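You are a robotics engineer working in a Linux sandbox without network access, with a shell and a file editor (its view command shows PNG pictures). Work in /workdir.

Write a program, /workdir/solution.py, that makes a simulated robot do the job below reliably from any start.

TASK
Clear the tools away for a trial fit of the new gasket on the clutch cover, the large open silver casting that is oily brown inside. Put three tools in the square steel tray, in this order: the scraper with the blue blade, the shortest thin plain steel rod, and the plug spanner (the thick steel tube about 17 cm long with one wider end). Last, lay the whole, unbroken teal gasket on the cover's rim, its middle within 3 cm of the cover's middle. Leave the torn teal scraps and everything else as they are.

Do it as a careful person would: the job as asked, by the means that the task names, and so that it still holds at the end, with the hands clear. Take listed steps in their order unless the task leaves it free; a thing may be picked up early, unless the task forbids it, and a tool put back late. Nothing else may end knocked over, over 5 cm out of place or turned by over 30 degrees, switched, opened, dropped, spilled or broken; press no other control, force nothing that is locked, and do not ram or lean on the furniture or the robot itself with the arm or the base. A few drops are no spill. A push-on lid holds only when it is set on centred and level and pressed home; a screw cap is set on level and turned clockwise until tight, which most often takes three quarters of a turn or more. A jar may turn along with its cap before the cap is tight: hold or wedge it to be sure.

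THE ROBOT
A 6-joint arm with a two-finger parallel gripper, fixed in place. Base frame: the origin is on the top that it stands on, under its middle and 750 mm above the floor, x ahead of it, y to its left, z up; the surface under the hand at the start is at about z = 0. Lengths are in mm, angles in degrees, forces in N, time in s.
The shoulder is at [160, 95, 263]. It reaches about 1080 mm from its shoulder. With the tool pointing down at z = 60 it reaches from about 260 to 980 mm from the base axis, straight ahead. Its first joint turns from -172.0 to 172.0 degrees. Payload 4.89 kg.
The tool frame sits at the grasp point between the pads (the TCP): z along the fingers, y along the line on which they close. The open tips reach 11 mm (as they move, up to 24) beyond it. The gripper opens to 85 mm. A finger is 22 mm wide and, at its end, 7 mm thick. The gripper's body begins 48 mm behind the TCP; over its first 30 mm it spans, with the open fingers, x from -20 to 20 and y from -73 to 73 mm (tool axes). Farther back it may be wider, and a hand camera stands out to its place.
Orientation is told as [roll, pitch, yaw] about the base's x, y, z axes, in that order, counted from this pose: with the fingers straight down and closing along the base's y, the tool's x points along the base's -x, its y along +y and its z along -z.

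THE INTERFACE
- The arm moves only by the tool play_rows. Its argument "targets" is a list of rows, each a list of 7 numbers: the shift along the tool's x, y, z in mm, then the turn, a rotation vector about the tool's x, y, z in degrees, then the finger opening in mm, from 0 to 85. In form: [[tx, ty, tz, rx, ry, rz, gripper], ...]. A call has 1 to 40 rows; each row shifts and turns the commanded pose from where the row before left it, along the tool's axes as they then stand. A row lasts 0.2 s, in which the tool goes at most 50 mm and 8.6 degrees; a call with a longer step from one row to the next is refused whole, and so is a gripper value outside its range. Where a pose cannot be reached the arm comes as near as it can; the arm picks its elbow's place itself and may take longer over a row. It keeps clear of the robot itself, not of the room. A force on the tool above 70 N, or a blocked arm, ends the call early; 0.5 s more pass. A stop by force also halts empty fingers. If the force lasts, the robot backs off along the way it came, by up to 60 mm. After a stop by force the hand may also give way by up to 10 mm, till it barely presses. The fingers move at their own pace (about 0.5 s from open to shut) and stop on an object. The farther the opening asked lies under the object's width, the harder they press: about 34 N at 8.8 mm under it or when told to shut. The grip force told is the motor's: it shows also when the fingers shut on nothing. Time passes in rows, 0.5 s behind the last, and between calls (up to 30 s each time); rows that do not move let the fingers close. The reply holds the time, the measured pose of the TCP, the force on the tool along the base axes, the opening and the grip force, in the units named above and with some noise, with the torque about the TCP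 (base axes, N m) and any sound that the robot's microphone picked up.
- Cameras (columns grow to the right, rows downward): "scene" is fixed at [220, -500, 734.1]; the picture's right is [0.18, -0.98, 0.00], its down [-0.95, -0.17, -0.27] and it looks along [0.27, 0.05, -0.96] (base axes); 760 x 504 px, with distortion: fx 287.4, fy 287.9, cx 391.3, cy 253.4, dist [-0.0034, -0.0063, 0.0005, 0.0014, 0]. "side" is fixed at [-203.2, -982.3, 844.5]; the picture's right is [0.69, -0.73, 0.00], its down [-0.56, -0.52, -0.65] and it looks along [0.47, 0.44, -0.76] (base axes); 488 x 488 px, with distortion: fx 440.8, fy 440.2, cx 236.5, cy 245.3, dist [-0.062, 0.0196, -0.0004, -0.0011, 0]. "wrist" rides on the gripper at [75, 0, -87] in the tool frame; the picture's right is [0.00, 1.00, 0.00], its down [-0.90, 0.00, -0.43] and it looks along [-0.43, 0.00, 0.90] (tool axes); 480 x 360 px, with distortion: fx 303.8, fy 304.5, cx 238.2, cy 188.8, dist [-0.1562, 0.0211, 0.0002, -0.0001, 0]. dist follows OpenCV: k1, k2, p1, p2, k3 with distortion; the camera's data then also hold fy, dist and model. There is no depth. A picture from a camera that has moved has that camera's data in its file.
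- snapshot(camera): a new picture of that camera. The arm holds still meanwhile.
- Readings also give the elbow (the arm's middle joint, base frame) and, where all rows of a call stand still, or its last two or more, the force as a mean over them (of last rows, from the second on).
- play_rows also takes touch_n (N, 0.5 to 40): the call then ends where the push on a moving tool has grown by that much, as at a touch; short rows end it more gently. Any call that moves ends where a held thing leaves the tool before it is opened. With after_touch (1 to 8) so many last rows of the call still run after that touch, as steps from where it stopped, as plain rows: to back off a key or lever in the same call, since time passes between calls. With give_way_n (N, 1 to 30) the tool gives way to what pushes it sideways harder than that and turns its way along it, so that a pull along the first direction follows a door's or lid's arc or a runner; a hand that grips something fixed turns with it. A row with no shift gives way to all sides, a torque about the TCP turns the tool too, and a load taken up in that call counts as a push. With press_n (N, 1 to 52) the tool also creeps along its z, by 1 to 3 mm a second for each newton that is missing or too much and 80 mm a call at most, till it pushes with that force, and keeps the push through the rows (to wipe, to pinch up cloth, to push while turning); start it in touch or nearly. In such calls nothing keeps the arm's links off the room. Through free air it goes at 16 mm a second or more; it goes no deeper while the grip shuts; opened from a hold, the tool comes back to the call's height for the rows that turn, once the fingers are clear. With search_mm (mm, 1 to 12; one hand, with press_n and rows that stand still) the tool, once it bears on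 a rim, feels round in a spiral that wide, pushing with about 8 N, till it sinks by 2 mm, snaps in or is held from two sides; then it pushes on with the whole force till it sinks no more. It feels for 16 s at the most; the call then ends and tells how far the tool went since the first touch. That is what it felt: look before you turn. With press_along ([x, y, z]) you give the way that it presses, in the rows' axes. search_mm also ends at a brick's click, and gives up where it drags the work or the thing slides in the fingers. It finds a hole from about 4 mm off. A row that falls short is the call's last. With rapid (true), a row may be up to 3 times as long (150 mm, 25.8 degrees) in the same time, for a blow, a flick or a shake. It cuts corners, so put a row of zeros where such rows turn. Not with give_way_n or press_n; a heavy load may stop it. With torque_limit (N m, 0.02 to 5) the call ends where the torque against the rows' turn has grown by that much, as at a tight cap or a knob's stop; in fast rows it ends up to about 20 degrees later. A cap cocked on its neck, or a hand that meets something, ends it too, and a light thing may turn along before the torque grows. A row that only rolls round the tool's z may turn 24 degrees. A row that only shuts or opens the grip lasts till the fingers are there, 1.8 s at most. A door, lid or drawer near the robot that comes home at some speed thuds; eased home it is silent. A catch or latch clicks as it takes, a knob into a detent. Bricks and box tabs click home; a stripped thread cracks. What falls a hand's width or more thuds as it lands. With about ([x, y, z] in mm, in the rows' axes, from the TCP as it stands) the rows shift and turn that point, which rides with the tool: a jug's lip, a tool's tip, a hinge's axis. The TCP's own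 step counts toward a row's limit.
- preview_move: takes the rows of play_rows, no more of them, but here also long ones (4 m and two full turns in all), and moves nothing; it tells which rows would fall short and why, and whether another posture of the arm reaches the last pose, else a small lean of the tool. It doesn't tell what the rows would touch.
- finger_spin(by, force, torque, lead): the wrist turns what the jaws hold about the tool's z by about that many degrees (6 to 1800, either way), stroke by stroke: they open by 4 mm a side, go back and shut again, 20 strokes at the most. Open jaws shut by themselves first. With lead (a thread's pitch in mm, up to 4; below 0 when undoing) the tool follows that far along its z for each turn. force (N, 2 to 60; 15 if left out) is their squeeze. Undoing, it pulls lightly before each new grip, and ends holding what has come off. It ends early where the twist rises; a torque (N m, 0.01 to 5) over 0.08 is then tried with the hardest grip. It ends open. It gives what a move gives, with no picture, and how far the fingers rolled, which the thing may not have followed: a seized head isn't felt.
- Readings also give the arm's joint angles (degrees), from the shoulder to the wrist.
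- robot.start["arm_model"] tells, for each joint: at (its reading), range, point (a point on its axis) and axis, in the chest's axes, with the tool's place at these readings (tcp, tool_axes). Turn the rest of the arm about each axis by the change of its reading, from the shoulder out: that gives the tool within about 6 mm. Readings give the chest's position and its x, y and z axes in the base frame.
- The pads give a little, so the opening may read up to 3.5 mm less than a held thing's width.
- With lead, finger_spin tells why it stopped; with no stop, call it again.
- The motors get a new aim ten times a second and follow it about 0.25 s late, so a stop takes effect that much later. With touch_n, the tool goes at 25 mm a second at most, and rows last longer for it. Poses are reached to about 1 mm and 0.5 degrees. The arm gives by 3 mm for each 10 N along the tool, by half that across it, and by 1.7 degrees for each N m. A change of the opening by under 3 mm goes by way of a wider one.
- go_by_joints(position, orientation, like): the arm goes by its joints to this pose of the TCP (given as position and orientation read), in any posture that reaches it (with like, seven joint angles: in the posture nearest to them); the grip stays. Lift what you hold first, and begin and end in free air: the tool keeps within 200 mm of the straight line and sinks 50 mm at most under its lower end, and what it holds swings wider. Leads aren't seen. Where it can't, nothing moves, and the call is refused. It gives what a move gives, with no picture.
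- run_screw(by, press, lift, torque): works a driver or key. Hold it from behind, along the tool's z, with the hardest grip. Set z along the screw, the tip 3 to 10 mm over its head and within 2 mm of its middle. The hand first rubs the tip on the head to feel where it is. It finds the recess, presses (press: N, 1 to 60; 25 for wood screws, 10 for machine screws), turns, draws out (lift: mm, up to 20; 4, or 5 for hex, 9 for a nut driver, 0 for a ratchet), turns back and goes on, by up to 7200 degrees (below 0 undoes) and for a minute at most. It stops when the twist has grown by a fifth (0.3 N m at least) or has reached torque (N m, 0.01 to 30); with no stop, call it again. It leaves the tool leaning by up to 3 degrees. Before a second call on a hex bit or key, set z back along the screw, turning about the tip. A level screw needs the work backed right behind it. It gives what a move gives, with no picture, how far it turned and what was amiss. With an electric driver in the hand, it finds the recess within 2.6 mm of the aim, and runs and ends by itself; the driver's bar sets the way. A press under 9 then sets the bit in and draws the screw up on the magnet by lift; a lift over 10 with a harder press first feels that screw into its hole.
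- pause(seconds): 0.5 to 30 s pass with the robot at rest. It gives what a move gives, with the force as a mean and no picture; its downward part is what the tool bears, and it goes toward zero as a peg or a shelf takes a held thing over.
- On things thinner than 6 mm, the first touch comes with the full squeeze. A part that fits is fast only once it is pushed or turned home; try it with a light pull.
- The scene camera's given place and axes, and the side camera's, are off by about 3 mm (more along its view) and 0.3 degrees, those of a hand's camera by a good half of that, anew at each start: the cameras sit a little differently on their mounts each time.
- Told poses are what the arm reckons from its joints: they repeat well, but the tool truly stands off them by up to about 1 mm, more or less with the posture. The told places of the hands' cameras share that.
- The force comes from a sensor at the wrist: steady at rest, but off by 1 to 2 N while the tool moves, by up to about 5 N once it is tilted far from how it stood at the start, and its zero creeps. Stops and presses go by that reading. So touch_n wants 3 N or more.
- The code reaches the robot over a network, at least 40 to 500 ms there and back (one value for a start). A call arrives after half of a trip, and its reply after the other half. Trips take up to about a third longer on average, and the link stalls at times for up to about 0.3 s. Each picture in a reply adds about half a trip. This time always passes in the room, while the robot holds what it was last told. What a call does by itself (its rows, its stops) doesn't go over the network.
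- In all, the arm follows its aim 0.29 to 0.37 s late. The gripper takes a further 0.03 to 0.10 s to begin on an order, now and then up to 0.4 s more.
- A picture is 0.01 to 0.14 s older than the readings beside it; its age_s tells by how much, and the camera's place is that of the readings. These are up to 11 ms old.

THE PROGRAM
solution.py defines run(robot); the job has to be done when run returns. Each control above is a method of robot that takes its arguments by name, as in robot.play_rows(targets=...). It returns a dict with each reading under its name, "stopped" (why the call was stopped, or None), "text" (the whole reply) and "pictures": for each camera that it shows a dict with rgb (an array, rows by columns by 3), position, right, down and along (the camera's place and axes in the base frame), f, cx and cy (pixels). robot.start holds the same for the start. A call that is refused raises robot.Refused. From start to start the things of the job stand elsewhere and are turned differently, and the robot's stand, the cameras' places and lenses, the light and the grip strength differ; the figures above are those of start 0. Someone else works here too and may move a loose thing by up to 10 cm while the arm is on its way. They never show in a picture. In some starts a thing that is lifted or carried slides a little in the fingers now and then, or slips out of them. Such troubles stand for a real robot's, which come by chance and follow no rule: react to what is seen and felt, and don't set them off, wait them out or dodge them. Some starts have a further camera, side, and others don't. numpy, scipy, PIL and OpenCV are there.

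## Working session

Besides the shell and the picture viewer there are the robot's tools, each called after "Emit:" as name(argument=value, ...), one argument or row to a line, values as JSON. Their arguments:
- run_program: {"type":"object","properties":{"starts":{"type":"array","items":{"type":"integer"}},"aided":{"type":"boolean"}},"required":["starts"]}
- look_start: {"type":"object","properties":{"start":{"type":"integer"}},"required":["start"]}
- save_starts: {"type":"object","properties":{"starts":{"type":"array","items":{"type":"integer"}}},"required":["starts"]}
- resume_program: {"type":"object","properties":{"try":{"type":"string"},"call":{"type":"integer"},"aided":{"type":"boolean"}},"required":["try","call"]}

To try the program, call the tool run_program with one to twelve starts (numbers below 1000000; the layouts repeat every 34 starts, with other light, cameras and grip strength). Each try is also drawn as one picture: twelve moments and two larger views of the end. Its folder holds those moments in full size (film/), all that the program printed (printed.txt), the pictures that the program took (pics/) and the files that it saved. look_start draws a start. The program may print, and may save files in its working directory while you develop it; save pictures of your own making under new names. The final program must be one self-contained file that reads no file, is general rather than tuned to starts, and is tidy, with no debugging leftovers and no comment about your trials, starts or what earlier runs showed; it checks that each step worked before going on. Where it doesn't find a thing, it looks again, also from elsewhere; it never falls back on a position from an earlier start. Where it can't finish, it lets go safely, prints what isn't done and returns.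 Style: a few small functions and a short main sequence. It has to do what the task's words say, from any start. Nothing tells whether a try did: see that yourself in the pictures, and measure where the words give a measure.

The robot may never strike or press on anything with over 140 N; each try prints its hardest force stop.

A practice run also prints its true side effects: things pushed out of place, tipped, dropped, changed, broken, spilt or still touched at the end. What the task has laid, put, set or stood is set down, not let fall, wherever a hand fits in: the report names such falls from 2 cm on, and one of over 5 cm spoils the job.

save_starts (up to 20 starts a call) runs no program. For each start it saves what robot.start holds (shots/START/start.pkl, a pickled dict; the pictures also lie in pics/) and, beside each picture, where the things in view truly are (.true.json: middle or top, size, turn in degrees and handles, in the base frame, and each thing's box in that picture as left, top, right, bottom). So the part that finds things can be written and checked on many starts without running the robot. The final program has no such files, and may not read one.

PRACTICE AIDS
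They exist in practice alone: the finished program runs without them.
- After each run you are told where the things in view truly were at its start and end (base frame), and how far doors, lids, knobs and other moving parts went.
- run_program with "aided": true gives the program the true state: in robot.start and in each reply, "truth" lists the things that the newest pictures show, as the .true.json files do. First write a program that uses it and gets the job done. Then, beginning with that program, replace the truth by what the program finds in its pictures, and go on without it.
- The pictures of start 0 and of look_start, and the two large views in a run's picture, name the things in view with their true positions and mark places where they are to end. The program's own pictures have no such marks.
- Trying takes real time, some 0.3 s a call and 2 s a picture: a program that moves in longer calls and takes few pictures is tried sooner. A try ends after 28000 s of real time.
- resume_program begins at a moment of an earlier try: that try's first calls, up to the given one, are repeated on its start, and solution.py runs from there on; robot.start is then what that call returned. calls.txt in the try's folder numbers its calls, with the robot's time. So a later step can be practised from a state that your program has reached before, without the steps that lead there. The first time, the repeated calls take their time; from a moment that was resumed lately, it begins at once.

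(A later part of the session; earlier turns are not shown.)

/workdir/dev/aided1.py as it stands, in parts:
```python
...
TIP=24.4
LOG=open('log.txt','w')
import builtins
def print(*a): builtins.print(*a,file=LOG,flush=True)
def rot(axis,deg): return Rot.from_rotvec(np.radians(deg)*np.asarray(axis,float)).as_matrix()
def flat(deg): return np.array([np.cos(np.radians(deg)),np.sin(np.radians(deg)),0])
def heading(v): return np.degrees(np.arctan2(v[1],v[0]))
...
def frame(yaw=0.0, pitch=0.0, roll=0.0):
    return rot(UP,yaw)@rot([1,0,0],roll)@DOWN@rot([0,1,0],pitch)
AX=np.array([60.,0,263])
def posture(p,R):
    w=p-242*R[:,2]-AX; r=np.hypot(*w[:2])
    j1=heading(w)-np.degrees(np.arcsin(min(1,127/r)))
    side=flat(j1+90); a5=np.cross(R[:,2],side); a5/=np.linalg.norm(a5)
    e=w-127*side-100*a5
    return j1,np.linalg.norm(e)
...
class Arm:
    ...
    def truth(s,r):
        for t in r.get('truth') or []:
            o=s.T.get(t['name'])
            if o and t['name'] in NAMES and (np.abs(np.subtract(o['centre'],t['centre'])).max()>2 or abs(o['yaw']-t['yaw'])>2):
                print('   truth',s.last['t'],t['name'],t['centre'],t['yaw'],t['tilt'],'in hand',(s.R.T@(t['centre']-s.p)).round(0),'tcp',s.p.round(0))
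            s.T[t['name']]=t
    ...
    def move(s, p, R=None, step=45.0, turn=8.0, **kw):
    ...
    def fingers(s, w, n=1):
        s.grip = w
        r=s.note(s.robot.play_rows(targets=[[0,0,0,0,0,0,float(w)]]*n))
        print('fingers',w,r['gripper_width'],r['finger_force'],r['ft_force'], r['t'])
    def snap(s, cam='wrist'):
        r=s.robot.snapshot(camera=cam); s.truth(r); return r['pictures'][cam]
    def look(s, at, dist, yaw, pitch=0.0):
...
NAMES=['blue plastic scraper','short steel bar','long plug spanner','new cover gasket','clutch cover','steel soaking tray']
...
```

```bash
cd /workdir; python3 - <<'EOF'
s=open('dev/aided1.py').read()
i=s.index('TOOLS=[')
s=s[:i]+'''
TOOLS=[dict(name=NAMES[0],off=0,grip=-52,open=44,e=10,half=11,gp=5,slot=(-7,-7,45)),
       dict(name=NAMES[1],off=28.3,grip=-12,open=20,e=12,half=4.7,gp=12,slot=(23,-25,45)),
       dict(name=NAMES[2],off=-95.5,grip=-58,open=34,e=9.5,half=10.5,gp=0,slot=(18.7,-0.3,124.5))]
def tcp_for(t,pitch): return TIP-(t['e']-11*np.sin(np.radians(abs(pitch))))/np.cos(np.radians(pitch))
def slot(tray,t):
    c=np.array([*tray['centre'][:2],0.]); rad=heading(c-AX)
    Y=rad+(tray['yaw']-rad+45)%90-45; m=1 if Y>rad else -1
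    ey=flat(Y); ex=flat(Y-90*m); x,y,h=t['slot']
    return c+x*ex+y*ey, Y+m*(h-90)
def plan(t,c,h):
    best=None; gp=t['gp']
    for pitch in range(gp,45,2):
        for roll in range(-36,37,2):
            R=frame(h,-pitch,roll); g=c+flat(h)*t['grip']+UP*(t['half']+5); p=g-R[:,2]*tcp_for(t,gp)
            if max(posture(p,R)[1],posture(p+UP*80,R)[1])>811: continue
            cost=(pitch-gp)**2+1.5*roll**2
            if best is None or cost<best[0]: best=(cost,pitch,roll,p,R)
    return best
def stereo(a,c,h,up=120,side=50):
    R=frame(h); a.grip=85
    for k in (1,-1):
        a.move(c+UP*up-flat(h)*20+flat(h+90)*side*k,R); a.snap()
def run(robot):
    a=Arm(robot); C=lambda n: np.array(a.T[n]['centre'])
    d=a.p-AX; a.move(a.p-np.r_[d[:2]/np.hypot(*d[:2])*max(0,min(80,np.hypot(*d[:2])-330)),0])
    for ang,r,pitch in [(-25,320,10),(-48,480,0),(-72,640,0),(-88,480,10)]:
        a.move(AX+flat(ang)*r+UP*70,frame(ang,pitch)); a.snap()
    for k,t in enumerate(TOOLS):
      for attempt in range(3):
        print('==',t['name'])
        a.grip=85; a.move([330,-400,170],frame(-50)); a.snap('scene')
        for look in range(2):
            c=C(t['name']); h=a.T[t['name']]['yaw']+t['off']
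            stereo(a,c,h)
            gp=t['gp']; R=frame(h,-gp); g=c+flat(h)*t['grip']; p=g-R[:,2]*tcp_for(t,gp)
            a.grip=t['open']; a.move(p+UP*45,R); a.snap()
            if np.linalg.norm(C(t['name'])-c)<3: break
            print('MOVED')
        a.move(p,R,step=5,touch_n=5); a.fingers(0,2); a.snap()
        a.move([p[0],p[1],115],R,step=20); a.snap(); print('w',a.last['gripper_width'])
        if a.last['gripper_width']<3: print('LOST at lift'); continue
        b=plan(t,*slot(a.T[NAMES[5]],t)); p,R=b[3:]; print('plan',b[:3])
        a.move([330,-560,110],frame(-60,-gp),step=35); a.snap()
        if a.last['gripper_width']<3: print('LOST on way'); continue
        a.move(p+UP*80,R,step=35); a.snap(); print('w',a.last['gripper_width'])
        if a.last['gripper_width']<3: print('LOST on way 2'); continue
        b=plan(t,*slot(a.T[NAMES[5]],t)) or b
        if np.linalg.norm(b[3]-p)>3: print('TRAY MOVED'); p,R=b[3:]; a.move(p+UP*80,R,step=35); a.snap()
        a.move(p+UP*50,R); a.move(p-UP*8,R,step=4,touch_n=9); a.snap()
        a.fingers(a.last['gripper_width']+6,2); a.move(a.p+UP*80); a.grip=85
        c=C(NAMES[5]); a.look(c,300,heading(c-AX),-15)
        break
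    for attempt in range(3):
        print('== gasket')
        a.grip=85; a.move([250,-480,220],frame(-60)); a.snap('scene')
        c=C(NAMES[4]); a.look([c[0],c[1],63],320,-35,0); a.look([c[0],c[1],63],300,20,0)
        for look in range(2):
            c=C(NAMES[3]); a.look(c,360,-90,10); a.look(c,360,-45,10)
            c=C(NAMES[3]); G=rot(UP,a.T[NAMES[3]]['yaw'])@rot([0,1,0],-a.T[NAMES[3]]['tilt'])
            loc=np.array([94.5,-52,0.]); Rl=frame(68)
            R=G@Rl; p=c+G@loc-R[:,2]*(TIP-12); p[2]=max(p[2],TIP+.5)
            a.grip=26; a.move(p+UP*70,R); a.snap()
            if np.linalg.norm(C(NAMES[3])-c)<3: break
            print('MOVED')
        a.move(p,R,step=5,touch_n=5); a.snap(); a.fingers(0,2); a.snap()
        a.move([p[0],p[1],135],R,step=10); a.snap(); print('w',a.last['gripper_width'])
        if a.last['gripper_width']<3: print('LOST at lift'); continue
        G=rot(UP,a.T[NAMES[4]]['yaw']); c=C(NAMES[4])+G@[5.5,11,0]; c[2]=63.5
        R=G@Rl; p=c+G@loc-R[:,2]*(TIP-12)
        a.move(p+UP*50,R,step=25); a.snap(); a.snap('scene')
        if a.last['gripper_width']<3: print('LOST on way'); continue
        a.move(p,R,step=4,touch_n=4); a.snap(); a.fingers(12,2); a.move(a.p+UP*60)
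        a.grip=85; c=C(NAMES[4]); a.look([c[0],c[1],63],320,-35,0); a.look([c[0],c[1],63],300,20,0)
        break
'''
s=s.replace("r=s.robot.snapshot(camera=cam); s.truth(r);","r=s.robot.snapshot(camera=cam); s.truth(r); SNAPS.write(json.dumps(dict(cam=cam,pos=list(r['pictures'][cam]['position']),w=s.last['gripper_width'],p=list(s.p),R=s.R.tolist(),truth=[t for t in s.T.values() if t['name'] in NAMES]))+'\\n'); SNAPS.flush();")
s=s.replace("import builtins","import builtins,json\nSNAPS=open('snaps.jsonl','w')")
open('dev/aided2.py','w').write(s); open('solution.py','w').write(s)
EOF
```

```text
(no output)
```

Emit:
run_program(
  starts=[23,2,6,7,8,9,10,11,12,13,14,16],
  aided=true,
)

```text
start 23: the program ran to its end; ended at 196 s after 127 calls; force stops 0; side effects: none; picture: runs/009_start23/film.png
truly, at the start (base frame, mm): blue plastic scraper middle [415.0, -265.0, 73.0], turned -45.0 degrees; steel soaking tray middle [308.0, -1016.0, 20.0], turned 16.0 degrees; short steel bar middle [471.0, -200.0, 24.0], turned -49.0 degrees; long plug spanner middle [597.0, -556.0, 10.0], turned -45.0 degrees; new cover gasket middle [88.0, -528.0, 43.0], turned -45.0 degrees; clutch cover middle [454.0, -218.0, 31.0], turned -45.0 degrees; rubber mallet middle [92.0, -516.0, 29.0], turned -45.0 degrees; gasket scrap middle [239.0, -242.0, 1.0], turned -45.0 degrees; small nut middle [290.0, -568.0, 3.0], turned -35.0 degrees; clutch hub middle [436.0, -413.0, 16.0], turned -45.0 degrees; black breather cover middle [256.0, -99.0, 10.0], turned -45.0 degrees; socket extension bar middle [418.0, -639.0, 13.0], turned -45.0 degrees
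truly, at the end (base frame, mm): blue plastic scraper middle [318.0, -1012.0, 15.0], turned -116.0 degrees; steel soaking tray middle [307.0, -1015.0, 20.0], turned 16.0 degrees; short steel bar middle [280.0, -999.0, 9.0], turned -147.0 degrees; long plug spanner middle [287.0, -1024.0, 25.0], turned 53.0 degrees; new cover gasket middle [463.0, -212.0, 63.0], turned -45.0 degrees; clutch cover middle [453.0, -218.0, 31.0], turned -45.0 degrees; folding footrest middle [604.0, -193.0, 303.0], turned to -0.0 degrees (shut 0.0, open 80.0); clutch release lever middle [439.0, -85.0, 31.0], turned to -0.0 degrees (shut 0.0, open 35.0); rear brake pedal middle [656.0, -317.0, 264.0], turned to -0.0 degrees (shut 0.0, open 11.0); gasket scrap middle [239.0, -242.0, 1.0], turned -45.0 degrees; clutch hub middle [436.0, -413.0, 16.0], turned -45.0 degrees; black breather cover middle [256.0, -99.0, 10.0], turned -45.0 degrees; torn gasket strip middle [359.0, -7.0, 1.0], turned -45.0 degrees; dried mud crumb middle [697.0, -225.0, 4.0], turned -45.0 degrees; T-handle socket wrench middle [574.0, -514.0, 7.0], turned -45.0 degrees; thin gasket shred middle [636.0, -488.0, 1.0], turned -45.0 degrees
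truly, parts that move: folding footrest turns from 0 (shut) to 80 (open) degrees: -0 at the start, -0 to -0 on the way, -0 at the end; clutch release lever turns from 0 (shut) to 35 (open) degrees: -0 at the start, -0 to -0 on the way, -0 at the end; rear brake pedal turns from 0 (shut) to 11 (open) degrees: -0 at the start, -0 to -0 on the way, -0 at the end

start 2: the program ran to its end; ended at 155 s after 110 calls; force stops 0; side effects: none; picture: runs/009_start2/film.png
truly, at the start (base frame, mm): blue plastic scraper middle [415.0, -194.0, 73.0], turned -45.0 degrees; steel soaking tray middle [350.0, -984.0, 20.0], turned 10.0 degrees; short steel bar middle [471.0, -129.0, 24.0], turned -49.0 degrees; long plug spanner middle [597.0, -486.0, 10.0], turned -45.0 degrees; new cover gasket middle [88.0, -457.0, 43.0], turned -45.0 degrees; clutch cover middle [454.0, -147.0, 31.0], turned -45.0 degrees; rubber mallet middle [92.0, -445.0, 29.0], turned -45.0 degrees; small nut middle [290.0, -497.0, 3.0], turned -35.0 degrees; gasket scrap middle [239.0, -172.0, 1.0], turned -45.0 degrees; clutch hub middle [436.0, -342.0, 16.0], turned -45.0 degrees; socket extension bar middle [418.0, -568.0, 13.0], turned -45.0 degrees
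truly, at the end (base frame, mm): blue plastic scraper middle [339.0, -981.0, 15.0], turned -36.0 degrees; steel soaking tray middle [350.0, -984.0, 20.0], turned 10.0 degrees; short steel bar middle [369.0, -957.0, 9.0], turned -62.0 degrees; long plug spanner middle [379.0, -984.0, 20.0], turned 155.0 degrees; new cover gasket middle [464.0, -142.0, 63.0], turned -45.0 degrees; clutch cover middle [454.0, -147.0, 31.0], turned -45.0 degrees; folding footrest middle [604.0, -122.0, 303.0], turned to -0.0 degrees (shut 0.0, open 80.0); clutch release lever middle [440.0, -15.0, 31.0], turned to -0.0 degrees (shut 0.0, open 35.0); rear brake pedal middle [656.0, -247.0, 264.0], turned to -0.0 degrees (shut 0.0, open 11.0); gasket scrap middle [239.0, -172.0, 1.0], turned -45.0 degrees; clutch hub middle [436.0, -342.0, 16.0], turned -45.0 degrees; black breather cover middle [256.0, -28.0, 10.0], turned -45.0 degrees; torn gasket strip middle [359.0, 64.0, 1.0], turned -45.0 degrees; dried mud crumb middle [697.0, -155.0, 4.0], turned -45.0 degrees; T-handle socket wrench middle [574.0, -443.0, 7.0], turned -45.0 degrees; thin gasket shred middle [636.0, -418.0, 1.0], turned -45.0 degrees
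truly, parts that move: folding footrest turns from 0 (shut) to 80 (open) degrees: -0 at the start, -0 to -0 on the way, -0 at the end; rear brake pedal turns from 0 (shut) to 11 (open) degrees: -0 at the start, -0 to -0 on the way, -0 at the end; clutch release lever turns from 0 (shut) to 35 (open) degrees: -0 at the start, -0 to -0 on the way, -0 at the end

start 6: the program ran to its end; ended at 190 s after 110 calls; force stops 0; side effects: none; picture: runs/009_start6/film.png
truly, at the start (base frame, mm): blue plastic scraper middle [415.0, -265.0, 73.0], turned -45.0 degrees; steel soaking tray middle [221.0, -935.0, 20.0], turned 65.0 degrees; short steel bar middle [471.0, -200.0, 24.0], turned -49.0 degrees; long plug spanner middle [597.0, -556.0, 10.0], turned -45.0 degrees; new cover gasket middle [88.0, -528.0, 43.0], turned -45.0 degrees; clutch cover middle [454.0, -218.0, 31.0], turned -45.0 degrees; rubber mallet middle [92.0, -516.0, 29.0], turned -45.0 degrees; small nut middle [290.0, -568.0, 3.0], turned -35.0 degrees; gasket scrap middle [239.0, -242.0, 1.0], turned -45.0 degrees; clutch hub middle [436.0, -413.0, 16.0], turned -45.0 degrees; socket extension bar middle [418.0, -639.0, 13.0], turned -45.0 degrees
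truly, at the end (base frame, mm): blue plastic scraper middle [214.0, -928.0, 15.0], turned -70.0 degrees; steel soaking tray middle [221.0, -935.0, 20.0], turned 65.0 degrees; short steel bar middle [253.0, -922.0, 9.0], turned -97.0 degrees; long plug spanner middle [243.0, -950.0, 23.0], turned -52.0 degrees; new cover gasket middle [464.0, -213.0, 63.0], turned -45.0 degrees; clutch cover middle [454.0, -218.0, 31.0], turned -45.0 degrees; folding footrest middle [604.0, -193.0, 303.0], turned to -0.0 degrees (shut 0.0, open 80.0); rear brake pedal middle [656.0, -317.0, 264.0], turned to -0.0 degrees (shut 0.0, open 11.0); clutch release lever middle [440.0, -85.0, 31.0], turned to -0.0 degrees (shut 0.0, open 35.0); gasket scrap middle [239.0, -242.0, 1.0], turned -45.0 degrees; clutch hub middle [436.0, -413.0, 16.0], turned -45.0 degrees; black breather cover middle [256.0, -99.0, 10.0], turned -45.0 degrees; torn gasket strip middle [359.0, -7.0, 1.0], turned -45.0 degrees; dried mud crumb middle [697.0, -225.0, 4.0], turned -45.0 degrees; dried mud crumb middle [673.0, -376.0, 3.0], turned 5.0 degrees; T-handle socket wrench middle [574.0, -514.0, 7.0], turned -45.0 degrees
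truly, parts that move: folding footrest turns from 0 (shut) to 80 (open) degrees: -0 at the start, -0 to -0 on the way, -0 at the end; clutch release lever turns from 0 (shut) to 35 (open) degrees: -0 at the start, -0 to -0 on the way, -0 at the end; rear brake pedal turns from 0 (shut) to 11 (open) degrees: -0 at the start, -0 to -0 on the way, -0 at the end

start 7: the program ran to its end; ended at 172 s after 110 calls; force stops 0; side effects: none; picture: runs/009_start7/film.png
truly, at the start (base frame, mm): blue plastic scraper middle [451.0, -229.0, 73.0], turned -45.0 degrees; steel soaking tray middle [283.0, -847.0, 20.0], turned 145.0 degrees; short steel bar middle [506.0, -165.0, 24.0], turned -49.0 degrees; long plug spanner middle [632.0, -521.0, 10.0], turned -45.0 degrees; new cover gasket middle [123.0, -493.0, 43.0], turned -45.0 degrees; clutch cover middle [489.0, -182.0, 31.0], turned -45.0 degrees; rubber mallet middle [127.0, -481.0, 29.0], turned -45.0 degrees; small nut middle [326.0, -533.0, 3.0], turned -35.0 degrees; socket extension bar middle [453.0, -603.0, 13.0], turned -45.0 degrees; clutch hub middle [471.0, -378.0, 16.0], turned -45.0 degrees; gasket scrap middle [274.0, -207.0, 1.0], turned -45.0 degrees
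truly, at the end (base frame, mm): blue plastic scraper middle [285.0, -838.0, 15.0], turned -81.0 degrees; steel soaking tray middle [283.0, -847.0, 20.0], turned 145.0 degrees; short steel bar middle [246.0, -851.0, 9.0], turned -101.0 degrees; long plug spanner middle [273.0, -868.0, 27.0], turned 99.0 degrees; new cover gasket middle [498.0, -175.0, 63.0], turned -44.0 degrees; clutch cover middle [489.0, -182.0, 31.0], turned -45.0 degrees; folding footrest middle [639.0, -158.0, 303.0], turned to -0.0 degrees (shut 0.0, open 80.0); clutch release lever middle [476.0, -50.0, 31.0], turned to -0.0 degrees (shut 0.0, open 35.0); rear brake pedal middle [691.0, -282.0, 264.0], turned to -0.0 degrees (shut 0.0, open 11.0); gasket scrap middle [274.0, -207.0, 1.0], turned -45.0 degrees; clutch hub middle [471.0, -378.0, 16.0], turned -45.0 degrees; black breather cover middle [292.0, -64.0, 10.0], turned -45.0 degrees; torn gasket strip middle [394.0, 29.0, 1.0], turned -45.0 degrees; dried mud crumb middle [733.0, -190.0, 4.0], turned -45.0 degrees; T-handle socket wrench middle [610.0, -479.0, 7.0], turned -45.0 degrees; thin gasket shred middle [674.0, -456.0, 1.0], turned -44.0 degrees
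truly, parts that move: folding footrest turns from 0 (shut) to 80 (open) degrees: -0 at the start, -0 to -0 on the way, -0 at the end; clutch release lever turns from 0 (shut) to 35 (open) degrees: -0 at the start, -0 to -0 on the way, -0 at the end; rear brake pedal turns from 0 (shut) to 11 (open) degrees: -0 at the start, -0 to -0 on the way, -0 at the end

start 8: the program ran to its end; ended at 159 s after 110 calls; force stops 0; side effects: clutch cover was pushed out of place; picture: runs/009_start8/film.png
truly, at the start (base frame, mm): blue plastic scraper middle [451.0, -229.0, 73.0], turned -45.0 degrees; steel soaking tray middle [255.0, -817.0, 20.0], turned -106.0 degrees; short steel bar middle [506.0, -165.0, 24.0], turned -49.0 degrees; long plug spanner middle [632.0, -521.0, 10.0], turned -45.0 degrees; new cover gasket middle [123.0, -493.0, 43.0], turned -45.0 degrees; clutch cover middle [489.0, -182.0, 31.0], turned -45.0 degrees; rear brake pedal middle [691.0, -282.0, 264.0], turned to -0.0 degrees (shut 0.0, open 11.0); folding footrest middle [639.0, -158.0, 303.0], turned to -0.0 degrees (shut 0.0, open 80.0); clutch hub middle [471.0, -378.0, 16.0], turned -45.0 degrees; T-handle socket wrench middle [610.0, -479.0, 7.0], turned -45.0 degrees; thin gasket shred middle [672.0, -453.0, 1.0], turned -45.0 degrees; small nut middle [326.0, -533.0, 3.0], turned -35.0 degrees; socket extension bar middle [453.0, -603.0, 13.0], turned -45.0 degrees; gasket scrap middle [274.0, -207.0, 1.0], turned -45.0 degrees; yellow oil pump gear middle [891.0, -300.0, 278.0], turned to 0.0 degrees (shut 0.0, open 360.0); clutch release lever middle [476.0, -50.0, 31.0], turned to -0.0 degrees (shut 0.0, open 35.0)
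truly, at the end (base frame, mm): blue plastic scraper middle [248.0, -812.0, 15.0], turned -61.0 degrees; steel soaking tray middle [255.0, -817.0, 20.0], turned -106.0 degrees; short steel bar middle [284.0, -799.0, 9.0], turned -88.0 degrees; long plug spanner middle [280.0, -831.0, 21.0], turned 132.0 degrees; new cover gasket middle [472.0, -205.0, 4.0], turned -36.0 degrees; clutch cover middle [546.0, -24.0, 31.0], turned -10.0 degrees; folding footrest middle [639.0, -158.0, 303.0], turned to -0.0 degrees (shut 0.0, open 80.0); clutch release lever middle [460.0, 77.0, 31.0], turned to -0.0 degrees (shut 0.0, open 35.0); torn gasket strip middle [394.0, 29.0, 1.0], turned -45.0 degrees; rear brake pedal middle [691.0, -282.0, 264.0], turned to -0.0 degrees (shut 0.0, open 11.0); black breather cover middle [292.0, -64.0, 10.0], turned -45.0 degrees; gasket scrap middle [281.0, -203.0, 1.0], turned -46.0 degrees; dried mud crumb middle [733.0, -190.0, 4.0], turned -45.0 degrees; rear wheel middle [625.0, 301.0, 322.0], turned to 0.0 degrees (shut 0.0, open 360.0); clutch hub middle [471.0, -378.0, 16.0], turned -45.0 degrees; orange drain basin middle [848.0, -211.0, 43.0], turned -45.0 degrees
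truly, parts that move: rear brake pedal turns from 0 (shut) to 11 (open) degrees: -0 at the start, -0 to -0 on the way, -0 at the end; folding footrest turns from 0 (shut) to 80 (open) degrees: -0 at the start, -0 to -0 on the way, -0 at the end; yellow oil pump gear turns from 0 (shut) to 360 (open) degrees: 0 at the start, 0 to 0 on the way, 0 at the end; clutch release lever turns from 0 (shut) to 35 (open) degrees: -0 at the start, -0 to -0 on the way, -0 at the end; rear wheel turns from 0 (shut) to 360 (open) degrees: 0 at the start, 0 to 0 on the way, 0 at the end

start 9: the program ran to its end; ended at 146 s after 110 calls; force stops 0; side effects: none; picture: runs/009_start9/film.png
truly, at the start (base frame, mm): blue plastic scraper middle [416.0, -194.0, 73.0], turned -45.0 degrees; steel soaking tray middle [150.0, -781.0, 20.0], turned -47.0 degrees; short steel bar middle [471.0, -129.0, 24.0], turned -49.0 degrees; long plug spanner middle [597.0, -485.0, 10.0], turned -45.0 degrees; new cover gasket middle [88.0, -457.0, 43.0], turned -45.0 degrees; clutch cover middle [454.0, -147.0, 31.0], turned -45.0 degrees; folding footrest middle [604.0, -122.0, 303.0], turned to -0.0 degrees (shut 0.0, open 80.0); rear brake pedal middle [656.0, -246.0, 264.0], turned to -0.0 degrees (shut 0.0, open 11.0); clutch release lever middle [440.0, -14.0, 31.0], turned to -0.0 degrees (shut 0.0, open 35.0); clutch hub middle [436.0, -342.0, 16.0], turned -45.0 degrees; gasket scrap middle [239.0, -171.0, 1.0], turned -45.0 degrees; black breather cover middle [256.0, -28.0, 10.0], turned -45.0 degrees; dried mud crumb middle [697.0, -154.0, 4.0], turned -45.0 degrees; torn gasket strip middle [359.0, 64.0, 1.0], turned -45.0 degrees; yellow oil pump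 gear middle [855.0, -264.0, 278.0], turned to 0.0 degrees (shut 0.0, open 360.0)
truly, at the end (base frame, mm): blue plastic scraper middle [156.0, -772.0, 15.0], turned -91.0 degrees; steel soaking tray middle [150.0, -781.0, 20.0], turned -47.0 degrees; short steel bar middle [117.0, -778.0, 9.0], turned -120.0 degrees; long plug spanner middle [135.0, -803.0, 25.0], turned 93.0 degrees; new cover gasket middle [462.0, -141.0, 63.0], turned -44.0 degrees; clutch cover middle [453.0, -147.0, 31.0], turned -45.0 degrees; folding footrest middle [604.0, -122.0, 303.0], turned to -0.0 degrees (shut 0.0, open 80.0); clutch release lever middle [440.0, -14.0, 31.0], turned to -0.0 degrees (shut 0.0, open 35.0); rear brake pedal middle [656.0, -246.0, 264.0], turned to -0.0 degrees (shut 0.0, open 11.0); gasket scrap middle [239.0, -171.0, 1.0], turned -45.0 degrees; clutch hub middle [436.0, -342.0, 16.0], turned -45.0 degrees; black breather cover middle [256.0, -28.0, 10.0], turned -45.0 degrees; torn gasket strip middle [359.0, 64.0, 1.0], turned -45.0 degrees; dried mud crumb middle [697.0, -154.0, 4.0], turned -45.0 degrees; T-handle socket wrench middle [575.0, -443.0, 7.0], turned -45.0 degrees; thin gasket shred middle [637.0, -417.0, 1.0], turned -45.0 degrees
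truly, parts that move: folding footrest turns from 0 (shut) to 80 (open) degrees: -0 at the start, -0 to -0 on the way, -0 at the end; rear brake pedal turns from 0 (shut) to 11 (open) degrees: -0 at the start, -0 to -0 on the way, -0 at the end; clutch release lever turns from 0 (shut) to 35 (open) degrees: -0 at the start, -0 to -0 on the way, -0 at the end; yellow oil pump gear turns from 0 (shut) to 360 (open) degrees: 0 at the start, 0 to 0 on the way, 0 at the end

start 10: the program ran to its end; ended at 154 s after 110 calls; force stops 0; side effects: none; picture: runs/009_start10/film.png
truly, at the start (base frame, mm): blue plastic scraper middle [416.0, -264.0, 73.0], turned -45.0 degrees; steel soaking tray middle [345.0, -973.0, 20.0], turned -8.0 degrees; short steel bar middle [471.0, -200.0, 24.0], turned -49.0 degrees; long plug spanner middle [597.0, -556.0, 10.0], turned -45.0 degrees; new cover gasket middle [88.0, -528.0, 43.0], turned -45.0 degrees; clutch cover middle [454.0, -218.0, 31.0], turned -45.0 degrees; folding footrest middle [604.0, -193.0, 303.0], turned to -0.0 degrees (shut 0.0, open 80.0); rear brake pedal middle [656.0, -317.0, 264.0], turned to -0.0 degrees (shut 0.0, open 11.0); clutch release lever middle [440.0, -85.0, 31.0], turned to -0.0 degrees (shut 0.0, open 35.0); clutch hub middle [436.0, -413.0, 16.0], turned -45.0 degrees; dried mud crumb middle [697.0, -225.0, 4.0], turned -45.0 degrees; dried mud crumb middle [674.0, -376.0, 3.0], turned 5.0 degrees; yellow oil pump gear middle [855.0, -335.0, 278.0], turned to 0.0 degrees (shut 0.0, open 360.0); orange drain basin middle [813.0, -246.0, 43.0], turned -45.0 degrees; gasket scrap middle [239.0, -242.0, 1.0], turned -45.0 degrees; T-handle socket wrench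 middle [575.0, -514.0, 7.0], turned -45.0 degrees
truly, at the end (base frame, mm): blue plastic scraper middle [335.0, -965.0, 15.0], turned -53.0 degrees; steel soaking tray middle [344.0, -971.0, 20.0], turned -7.0 degrees; short steel bar middle [369.0, -951.0, 9.0], turned -62.0 degrees; long plug spanner middle [372.0, -980.0, 23.0], turned -34.0 degrees; new cover gasket middle [464.0, -212.0, 63.0], turned -45.0 degrees; clutch cover middle [453.0, -218.0, 31.0], turned -45.0 degrees; folding footrest middle [604.0, -193.0, 303.0], turned to -0.0 degrees (shut 0.0, open 80.0); rear brake pedal middle [656.0, -317.0, 264.0], turned to -0.0 degrees (shut 0.0, open 11.0); clutch release lever middle [440.0, -85.0, 31.0], turned to -0.0 degrees (shut 0.0, open 35.0); gasket scrap middle [239.0, -242.0, 1.0], turned -45.0 degrees; clutch hub middle [436.0, -413.0, 16.0], turned -45.0 degrees; black breather cover middle [256.0, -99.0, 10.0], turned -45.0 degrees; torn gasket strip middle [359.0, -7.0, 1.0], turned -45.0 degrees; dried mud crumb middle [697.0, -225.0, 4.0], turned -45.0 degrees; T-handle socket wrench middle [575.0, -514.0, 7.0], turned -45.0 degrees; thin gasket shred middle [637.0, -488.0, 1.0], turned -45.0 degrees
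truly, parts that move: folding footrest turns from 0 (shut) to 80 (open) degrees: -0 at the start, -0 to -0 on the way, -0 at the end; rear brake pedal turns from 0 (shut) to 11 (open) degrees: -0 at the start, -0 to -0 on the way, -0 at the end; clutch release lever turns from 0 (shut) to 35 (open) degrees: -0 at the start, -0 to -0 on the way, -0 at the end; yellow oil pump gear turns from 0 (shut) to 360 (open) degrees: 0 at the start, 0 to 0 on the way, 0 at the end

start 11: the program ran to its end; ended at 152 s after 110 calls; force stops 0; side effects: none; picture: runs/009_start11/film.png
truly, at the start (base frame, mm): blue plastic scraper middle [451.0, -229.0, 73.0], turned -45.0 degrees; steel soaking tray middle [286.0, -866.0, 20.0], turned 71.0 degrees; short steel bar middle [506.0, -165.0, 24.0], turned -49.0 degrees; long plug spanner middle [632.0, -521.0, 10.0], turned -45.0 degrees; new cover gasket middle [123.0, -493.0, 43.0], turned -45.0 degrees; clutch cover middle [489.0, -182.0, 31.0], turned -45.0 degrees; small nut middle [326.0, -533.0, 3.0], turned -35.0 degrees; clutch hub middle [471.0, -378.0, 16.0], turned -45.0 degrees; socket extension bar middle [453.0, -603.0, 13.0], turned -45.0 degrees; rubber mallet middle [127.0, -481.0, 29.0], turned -45.0 degrees; rear brake pedal middle [691.0, -282.0, 264.0], turned to -0.0 degrees (shut 0.0, open 11.0); used clutch spring middle [542.0, -698.0, 20.0], turned -45.0 degrees; steel socket middle [572.0, -669.0, 14.0], turned -118.0 degrees; T-handle socket wrench middle [610.0, -479.0, 7.0], turned -45.0 degrees; used clutch spring middle [518.0, -719.0, 12.0], turned -78.0 degrees; used clutch spring middle [522.0, -737.0, 12.0], turned -78.0 degrees
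truly, at the end (base frame, mm): blue plastic scraper middle [278.0, -859.0, 15.0], turned -65.0 degrees; steel soaking tray middle [287.0, -867.0, 20.0], turned 71.0 degrees; short steel bar middle [317.0, -851.0, 9.0], turned -92.0 degrees; long plug spanner middle [312.0, -882.0, 20.0], turned -34.0 degrees; new cover gasket middle [499.0, -175.0, 63.0], turned -43.0 degrees; clutch cover middle [489.0, -182.0, 31.0], turned -45.0 degrees; folding footrest middle [639.0, -158.0, 303.0], turned to -0.0 degrees (shut 0.0, open 80.0); clutch release lever middle [476.0, -50.0, 31.0], turned to -0.0 degrees (shut 0.0, open 35.0); rear brake pedal middle [691.0, -282.0, 264.0], turned to -0.0 degrees (shut 0.0, open 11.0); gasket scrap middle [274.0, -207.0, 1.0], turned -45.0 degrees; clutch hub middle [471.0, -378.0, 16.0], turned -45.0 degrees; black breather cover middle [292.0, -64.0, 10.0], turned -45.0 degrees; torn gasket strip middle [394.0, 29.0, 1.0], turned -45.0 degrees; dried mud crumb middle [733.0, -190.0, 4.0], turned -45.0 degrees; dried mud crumb middle [709.0, -341.0, 3.0], turned 5.0 degrees; T-handle socket wrench middle [610.0, -479.0, 7.0], turned -45.0 degrees
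truly, parts that move: rear brake pedal turns from 0 (shut) to 11 (open) degrees: -0 at the start, -0 to -0 on the way, -0 at the end; folding footrest turns from 0 (shut) to 80 (open) degrees: -0 at the start, -0 to -0 on the way, -0 at the end; clutch release lever turns from 0 (shut) to 35 (open) degrees: -0 at the start, -0 to -0 on the way, -0 at the end

start 12: the program ran to its end; ended at 140 s after 110 calls; force stops 0; side effects: none; picture: runs/009_start12/film.png
truly, at the start (base frame, mm): blue plastic scraper middle [416.0, -194.0, 73.0], turned -45.0 degrees; steel soaking tray middle [237.0, -818.0, 20.0], turned 84.0 degrees; short steel bar middle [471.0, -129.0, 24.0], turned -49.0 degrees; long plug spanner middle [597.0, -485.0, 10.0], turned -45.0 degrees; new cover gasket middle [88.0, -457.0, 43.0], turned -45.0 degrees; clutch cover middle [454.0, -147.0, 31.0], turned -45.0 degrees; rubber mallet middle [92.0, -445.0, 29.0], turned -45.0 degrees; small nut middle [291.0, -497.0, 3.0], turned -35.0 degrees
truly, at the end (base frame, mm): blue plastic scraper middle [226.0, -813.0, 15.0], turned -54.0 degrees; steel soaking tray middle [237.0, -818.0, 20.0], turned 84.0 degrees; short steel bar middle [261.0, -797.0, 9.0], turned -73.0 degrees; long plug spanner middle [264.0, -826.0, 21.0], turned -34.0 degrees; new cover gasket middle [464.0, -141.0, 63.0], turned -45.0 degrees; clutch cover middle [453.0, -147.0, 31.0], turned -45.0 degrees; folding footrest middle [604.0, -122.0, 303.0], turned to -0.0 degrees (shut 0.0, open 80.0); clutch release lever middle [440.0, -14.0, 31.0], turned to -0.0 degrees (shut 0.0, open 35.0); rear brake pedal middle [656.0, -246.0, 264.0], turned to -0.0 degrees (shut 0.0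, open 11.0); gasket scrap middle [239.0, -171.0, 1.0], turned -45.0 degrees; clutch hub middle [436.0, -342.0, 16.0], turned -45.0 degrees; black breather cover middle [256.0, -28.0, 10.0], turned -45.0 degrees; torn gasket strip middle [359.0, 64.0, 1.0], turned -45.0 degrees; dried mud crumb middle [697.0, -154.0, 4.0], turned -45.0 degrees; dried mud crumb middle [674.0, -305.0, 3.0], turned 5.0 degrees; T-handle socket wrench middle [575.0, -443.0, 7.0], turned -45.0 degrees
truly, parts that move: folding footrest turns from 0 (shut) to 80 (open) degrees: -0 at the start, -0 to -0 on the way, -0 at the end; rear brake pedal turns from 0 (shut) to 11 (open) degrees: -0 at the start, -0 to -0 on the way, -0 at the end; clutch release lever turns from 0 (shut) to 35 (open) degrees: -0 at the start, -0 to -0 on the way, -0 at the end

start 13: the program ran to its end; ended at 147 s after 110 calls; force stops 0; side effects: none; picture: runs/009_start13/film.png
truly, at the start (base frame, mm): blue plastic scraper middle [451.0, -229.0, 73.0], turned -45.0 degrees; steel soaking tray middle [276.0, -867.0, 20.0], turned -68.0 degrees; short steel bar middle [506.0, -165.0, 24.0], turned -49.0 degrees; long plug spanner middle [632.0, -521.0, 10.0], turned -45.0 degrees; new cover gasket middle [123.0, -493.0, 43.0], turned -45.0 degrees; clutch cover middle [489.0, -182.0, 31.0], turned -45.0 degrees; rear brake pedal middle [691.0, -282.0, 264.0], turned to -0.0 degrees (shut 0.0, open 11.0); clutch hub middle [471.0, -378.0, 16.0], turned -45.0 degrees; T-handle socket wrench middle [610.0, -479.0, 7.0], turned -45.0 degrees; thin gasket shred middle [672.0, -453.0, 1.0], turned -45.0 degrees; dried mud crumb middle [709.0, -341.0, 3.0], turned 5.0 degrees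; socket extension bar middle [453.0, -603.0, 13.0], turned -45.0 degrees; steel clutch plate middle [666.0, -587.0, 21.0], turned 91.0 degrees; torn gasket strip middle [726.0, -456.0, 1.0], turned -45.0 degrees; worn friction plate middle [672.0, -588.0, 19.0], turned 74.0 degrees; worn friction plate middle [659.0, -576.0, 1.0], turned -45.0 degrees
truly, at the end (base frame, mm): blue plastic scraper middle [284.0, -861.0, 15.0], turned -113.0 degrees; steel soaking tray middle [276.0, -867.0, 20.0], turned -68.0 degrees; short steel bar middle [246.0, -852.0, 9.0], turned -140.0 degrees; long plug spanner middle [253.0, -882.0, 25.0], turned 78.0 degrees; new cover gasket middle [499.0, -177.0, 63.0], turned -45.0 degrees; clutch cover middle [489.0, -182.0, 31.0], turned -45.0 degrees; folding footrest middle [639.0, -158.0, 303.0], turned to -0.0 degrees (shut 0.0, open 80.0); clutch release lever middle [476.0, -50.0, 31.0], turned to -0.0 degrees (shut 0.0, open 35.0); rear brake pedal middle [691.0, -282.0, 264.0], turned to -0.0 degrees (shut 0.0, open 11.0); gasket scrap middle [274.0, -207.0, 1.0], turned -45.0 degrees; clutch hub middle [471.0, -378.0, 16.0], turned -45.0 degrees; black breather cover middle [292.0, -64.0, 10.0], turned -45.0 degrees; torn gasket strip middle [394.0, 29.0, 1.0], turned -45.0 degrees; dried mud crumb middle [733.0, -190.0, 4.0], turned -45.0 degrees; dried mud crumb middle [709.0, -341.0, 3.0], turned 5.0 degrees; T-handle socket wrench middle [610.0, -479.0, 7.0], turned -45.0 degrees
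truly, parts that move: rear brake pedal turns from 0 (shut) to 11 (open) degrees: -0 at the start, -0 to -0 on the way, -0 at the end; clutch release lever turns from 0 (shut) to 35 (open) degrees: -0 at the start, -0 to -0 on the way, -0 at the end; folding footrest turns from 0 (shut) to 80 (open) degrees: -0 at the start, -0 to -0 on the way, -0 at the end

start 14: the program ran to its end; ended at 149 s after 110 calls; force stops 0; side effects: none; picture: runs/009_start14/film.png
truly, at the start (base frame, mm): blue plastic scraper middle [416.0, -264.0, 73.0], turned -45.0 degrees; steel soaking tray middle [335.0, -924.0, 20.0], turned -42.0 degrees; short steel bar middle [471.0, -200.0, 24.0], turned -49.0 degrees; long plug spanner middle [597.0, -556.0, 10.0], turned -45.0 degrees; new cover gasket middle [88.0, -528.0, 43.0], turned -45.0 degrees; clutch cover middle [454.0, -218.0, 31.0], turned -45.0 degrees; rubber mallet middle [92.0, -516.0, 29.0], turned -45.0 degrees; small nut middle [291.0, -568.0, 3.0], turned -35.0 degrees
truly, at the end (base frame, mm): blue plastic scraper middle [340.0, -914.0, 15.0], turned -85.0 degrees; steel soaking tray middle [335.0, -924.0, 20.0], turned -42.0 degrees; short steel bar middle [300.0, -925.0, 9.0], turned -114.0 degrees; long plug spanner middle [321.0, -949.0, 25.0], turned 122.0 degrees; new cover gasket middle [464.0, -212.0, 63.0], turned -44.0 degrees; clutch cover middle [454.0, -218.0, 31.0], turned -45.0 degrees; folding footrest middle [604.0, -193.0, 303.0], turned to -0.0 degrees (shut 0.0, open 80.0); clutch release lever middle [440.0, -85.0, 31.0], turned to -0.0 degrees (shut 0.0, open 35.0); rear brake pedal middle [656.0, -317.0, 264.0], turned to -0.0 degrees (shut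 0.0, open 11.0); gasket scrap middle [239.0, -242.0, 1.0], turned -45.0 degrees; clutch hub middle [436.0, -413.0, 16.0], turned -45.0 degrees; black breather cover middle [256.0, -99.0, 10.0], turned -45.0 degrees; torn gasket strip middle [359.0, -7.0, 1.0], turned -45.0 degrees; dried mud crumb middle [697.0, -225.0, 4.0], turned -45.0 degrees; dried mud crumb middle [674.0, -376.0, 3.0], turned 5.0 degrees; T-handle socket wrench middle [575.0, -514.0, 7.0], turned -45.0 degrees
truly, parts that move: folding footrest turns from 0 (shut) to 80 (open) degrees: -0 at the start, -0 to -0 on the way, -0 at the end; rear brake pedal turns from 0 (shut) to 11 (open) degrees: -0 at the start, -0 to -0 on the way, -0 at the end; clutch release lever turns from 0 (shut) to 35 (open) degrees: -0 at the start, -0 to -0 on the way, -0 at the end

start 16: the program ran to its end; ended at 150 s after 110 calls; force stops 0; side effects: none; picture: runs/009_start16/film.png
truly, at the start (base frame, mm): blue plastic scraper middle [451.0, -229.0, 73.0], turned -45.0 degrees; steel soaking tray middle [357.0, -969.0, 20.0], turned 105.0 degrees; short steel bar middle [506.0, -165.0, 24.0], turned -49.0 degrees; long plug spanner middle [632.0, -521.0, 10.0], turned -45.0 degrees; new cover gasket middle [123.0, -493.0, 43.0], turned -45.0 degrees; clutch cover middle [489.0, -182.0, 31.0], turned -45.0 degrees; rubber mallet middle [127.0, -481.0, 29.0], turned -45.0 degrees; small nut middle [326.0, -533.0, 3.0], turned -35.0 degrees
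truly, at the end (base frame, mm): blue plastic scraper middle [346.0, -970.0, 15.0], turned -32.0 degrees; steel soaking tray middle [357.0, -970.0, 20.0], turned 105.0 degrees; short steel bar middle [372.0, -943.0, 9.0], turned -51.0 degrees; long plug spanner middle [379.0, -967.0, 25.0], turned -16.0 degrees; new cover gasket middle [499.0, -176.0, 63.0], turned -44.0 degrees; clutch cover middle [489.0, -182.0, 31.0], turned -45.0 degrees; folding footrest middle [639.0, -158.0, 303.0], turned to -0.0 degrees (shut 0.0, open 80.0); clutch release lever middle [476.0, -50.0, 31.0], turned to -0.0 degrees (shut 0.0, open 35.0); rear brake pedal middle [691.0, -282.0, 264.0], turned to -0.0 degrees (shut 0.0, open 11.0); gasket scrap middle [274.0, -207.0, 1.0], turned -45.0 degrees; clutch hub middle [471.0, -378.0, 16.0], turned -45.0 degrees; black breather cover middle [292.0, -64.0, 10.0], turned -45.0 degrees; torn gasket strip middle [394.0, 29.0, 1.0], turned -45.0 degrees; dried mud crumb middle [733.0, -190.0, 4.0], turned -45.0 degrees; T-handle socket wrench middle [610.0, -479.0, 7.0], turned -45.0 degrees; thin gasket shred middle [672.0, -453.0, 1.0], turned -45.0 degrees
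truly, parts that move: folding footrest turns from 0 (shut) to 80 (open) degrees: -0 at the start, -0 to -0 on the way, -0 at the end; clutch release lever turns from 0 (shut) to 35 (open) degrees: -0 at the start, -0 to -0 on the way, -0 at the end; rear brake pedal turns from 0 (shut) to 11 (open) degrees: -0 at the start, -0 to -0 on the way, -0 at the end
```

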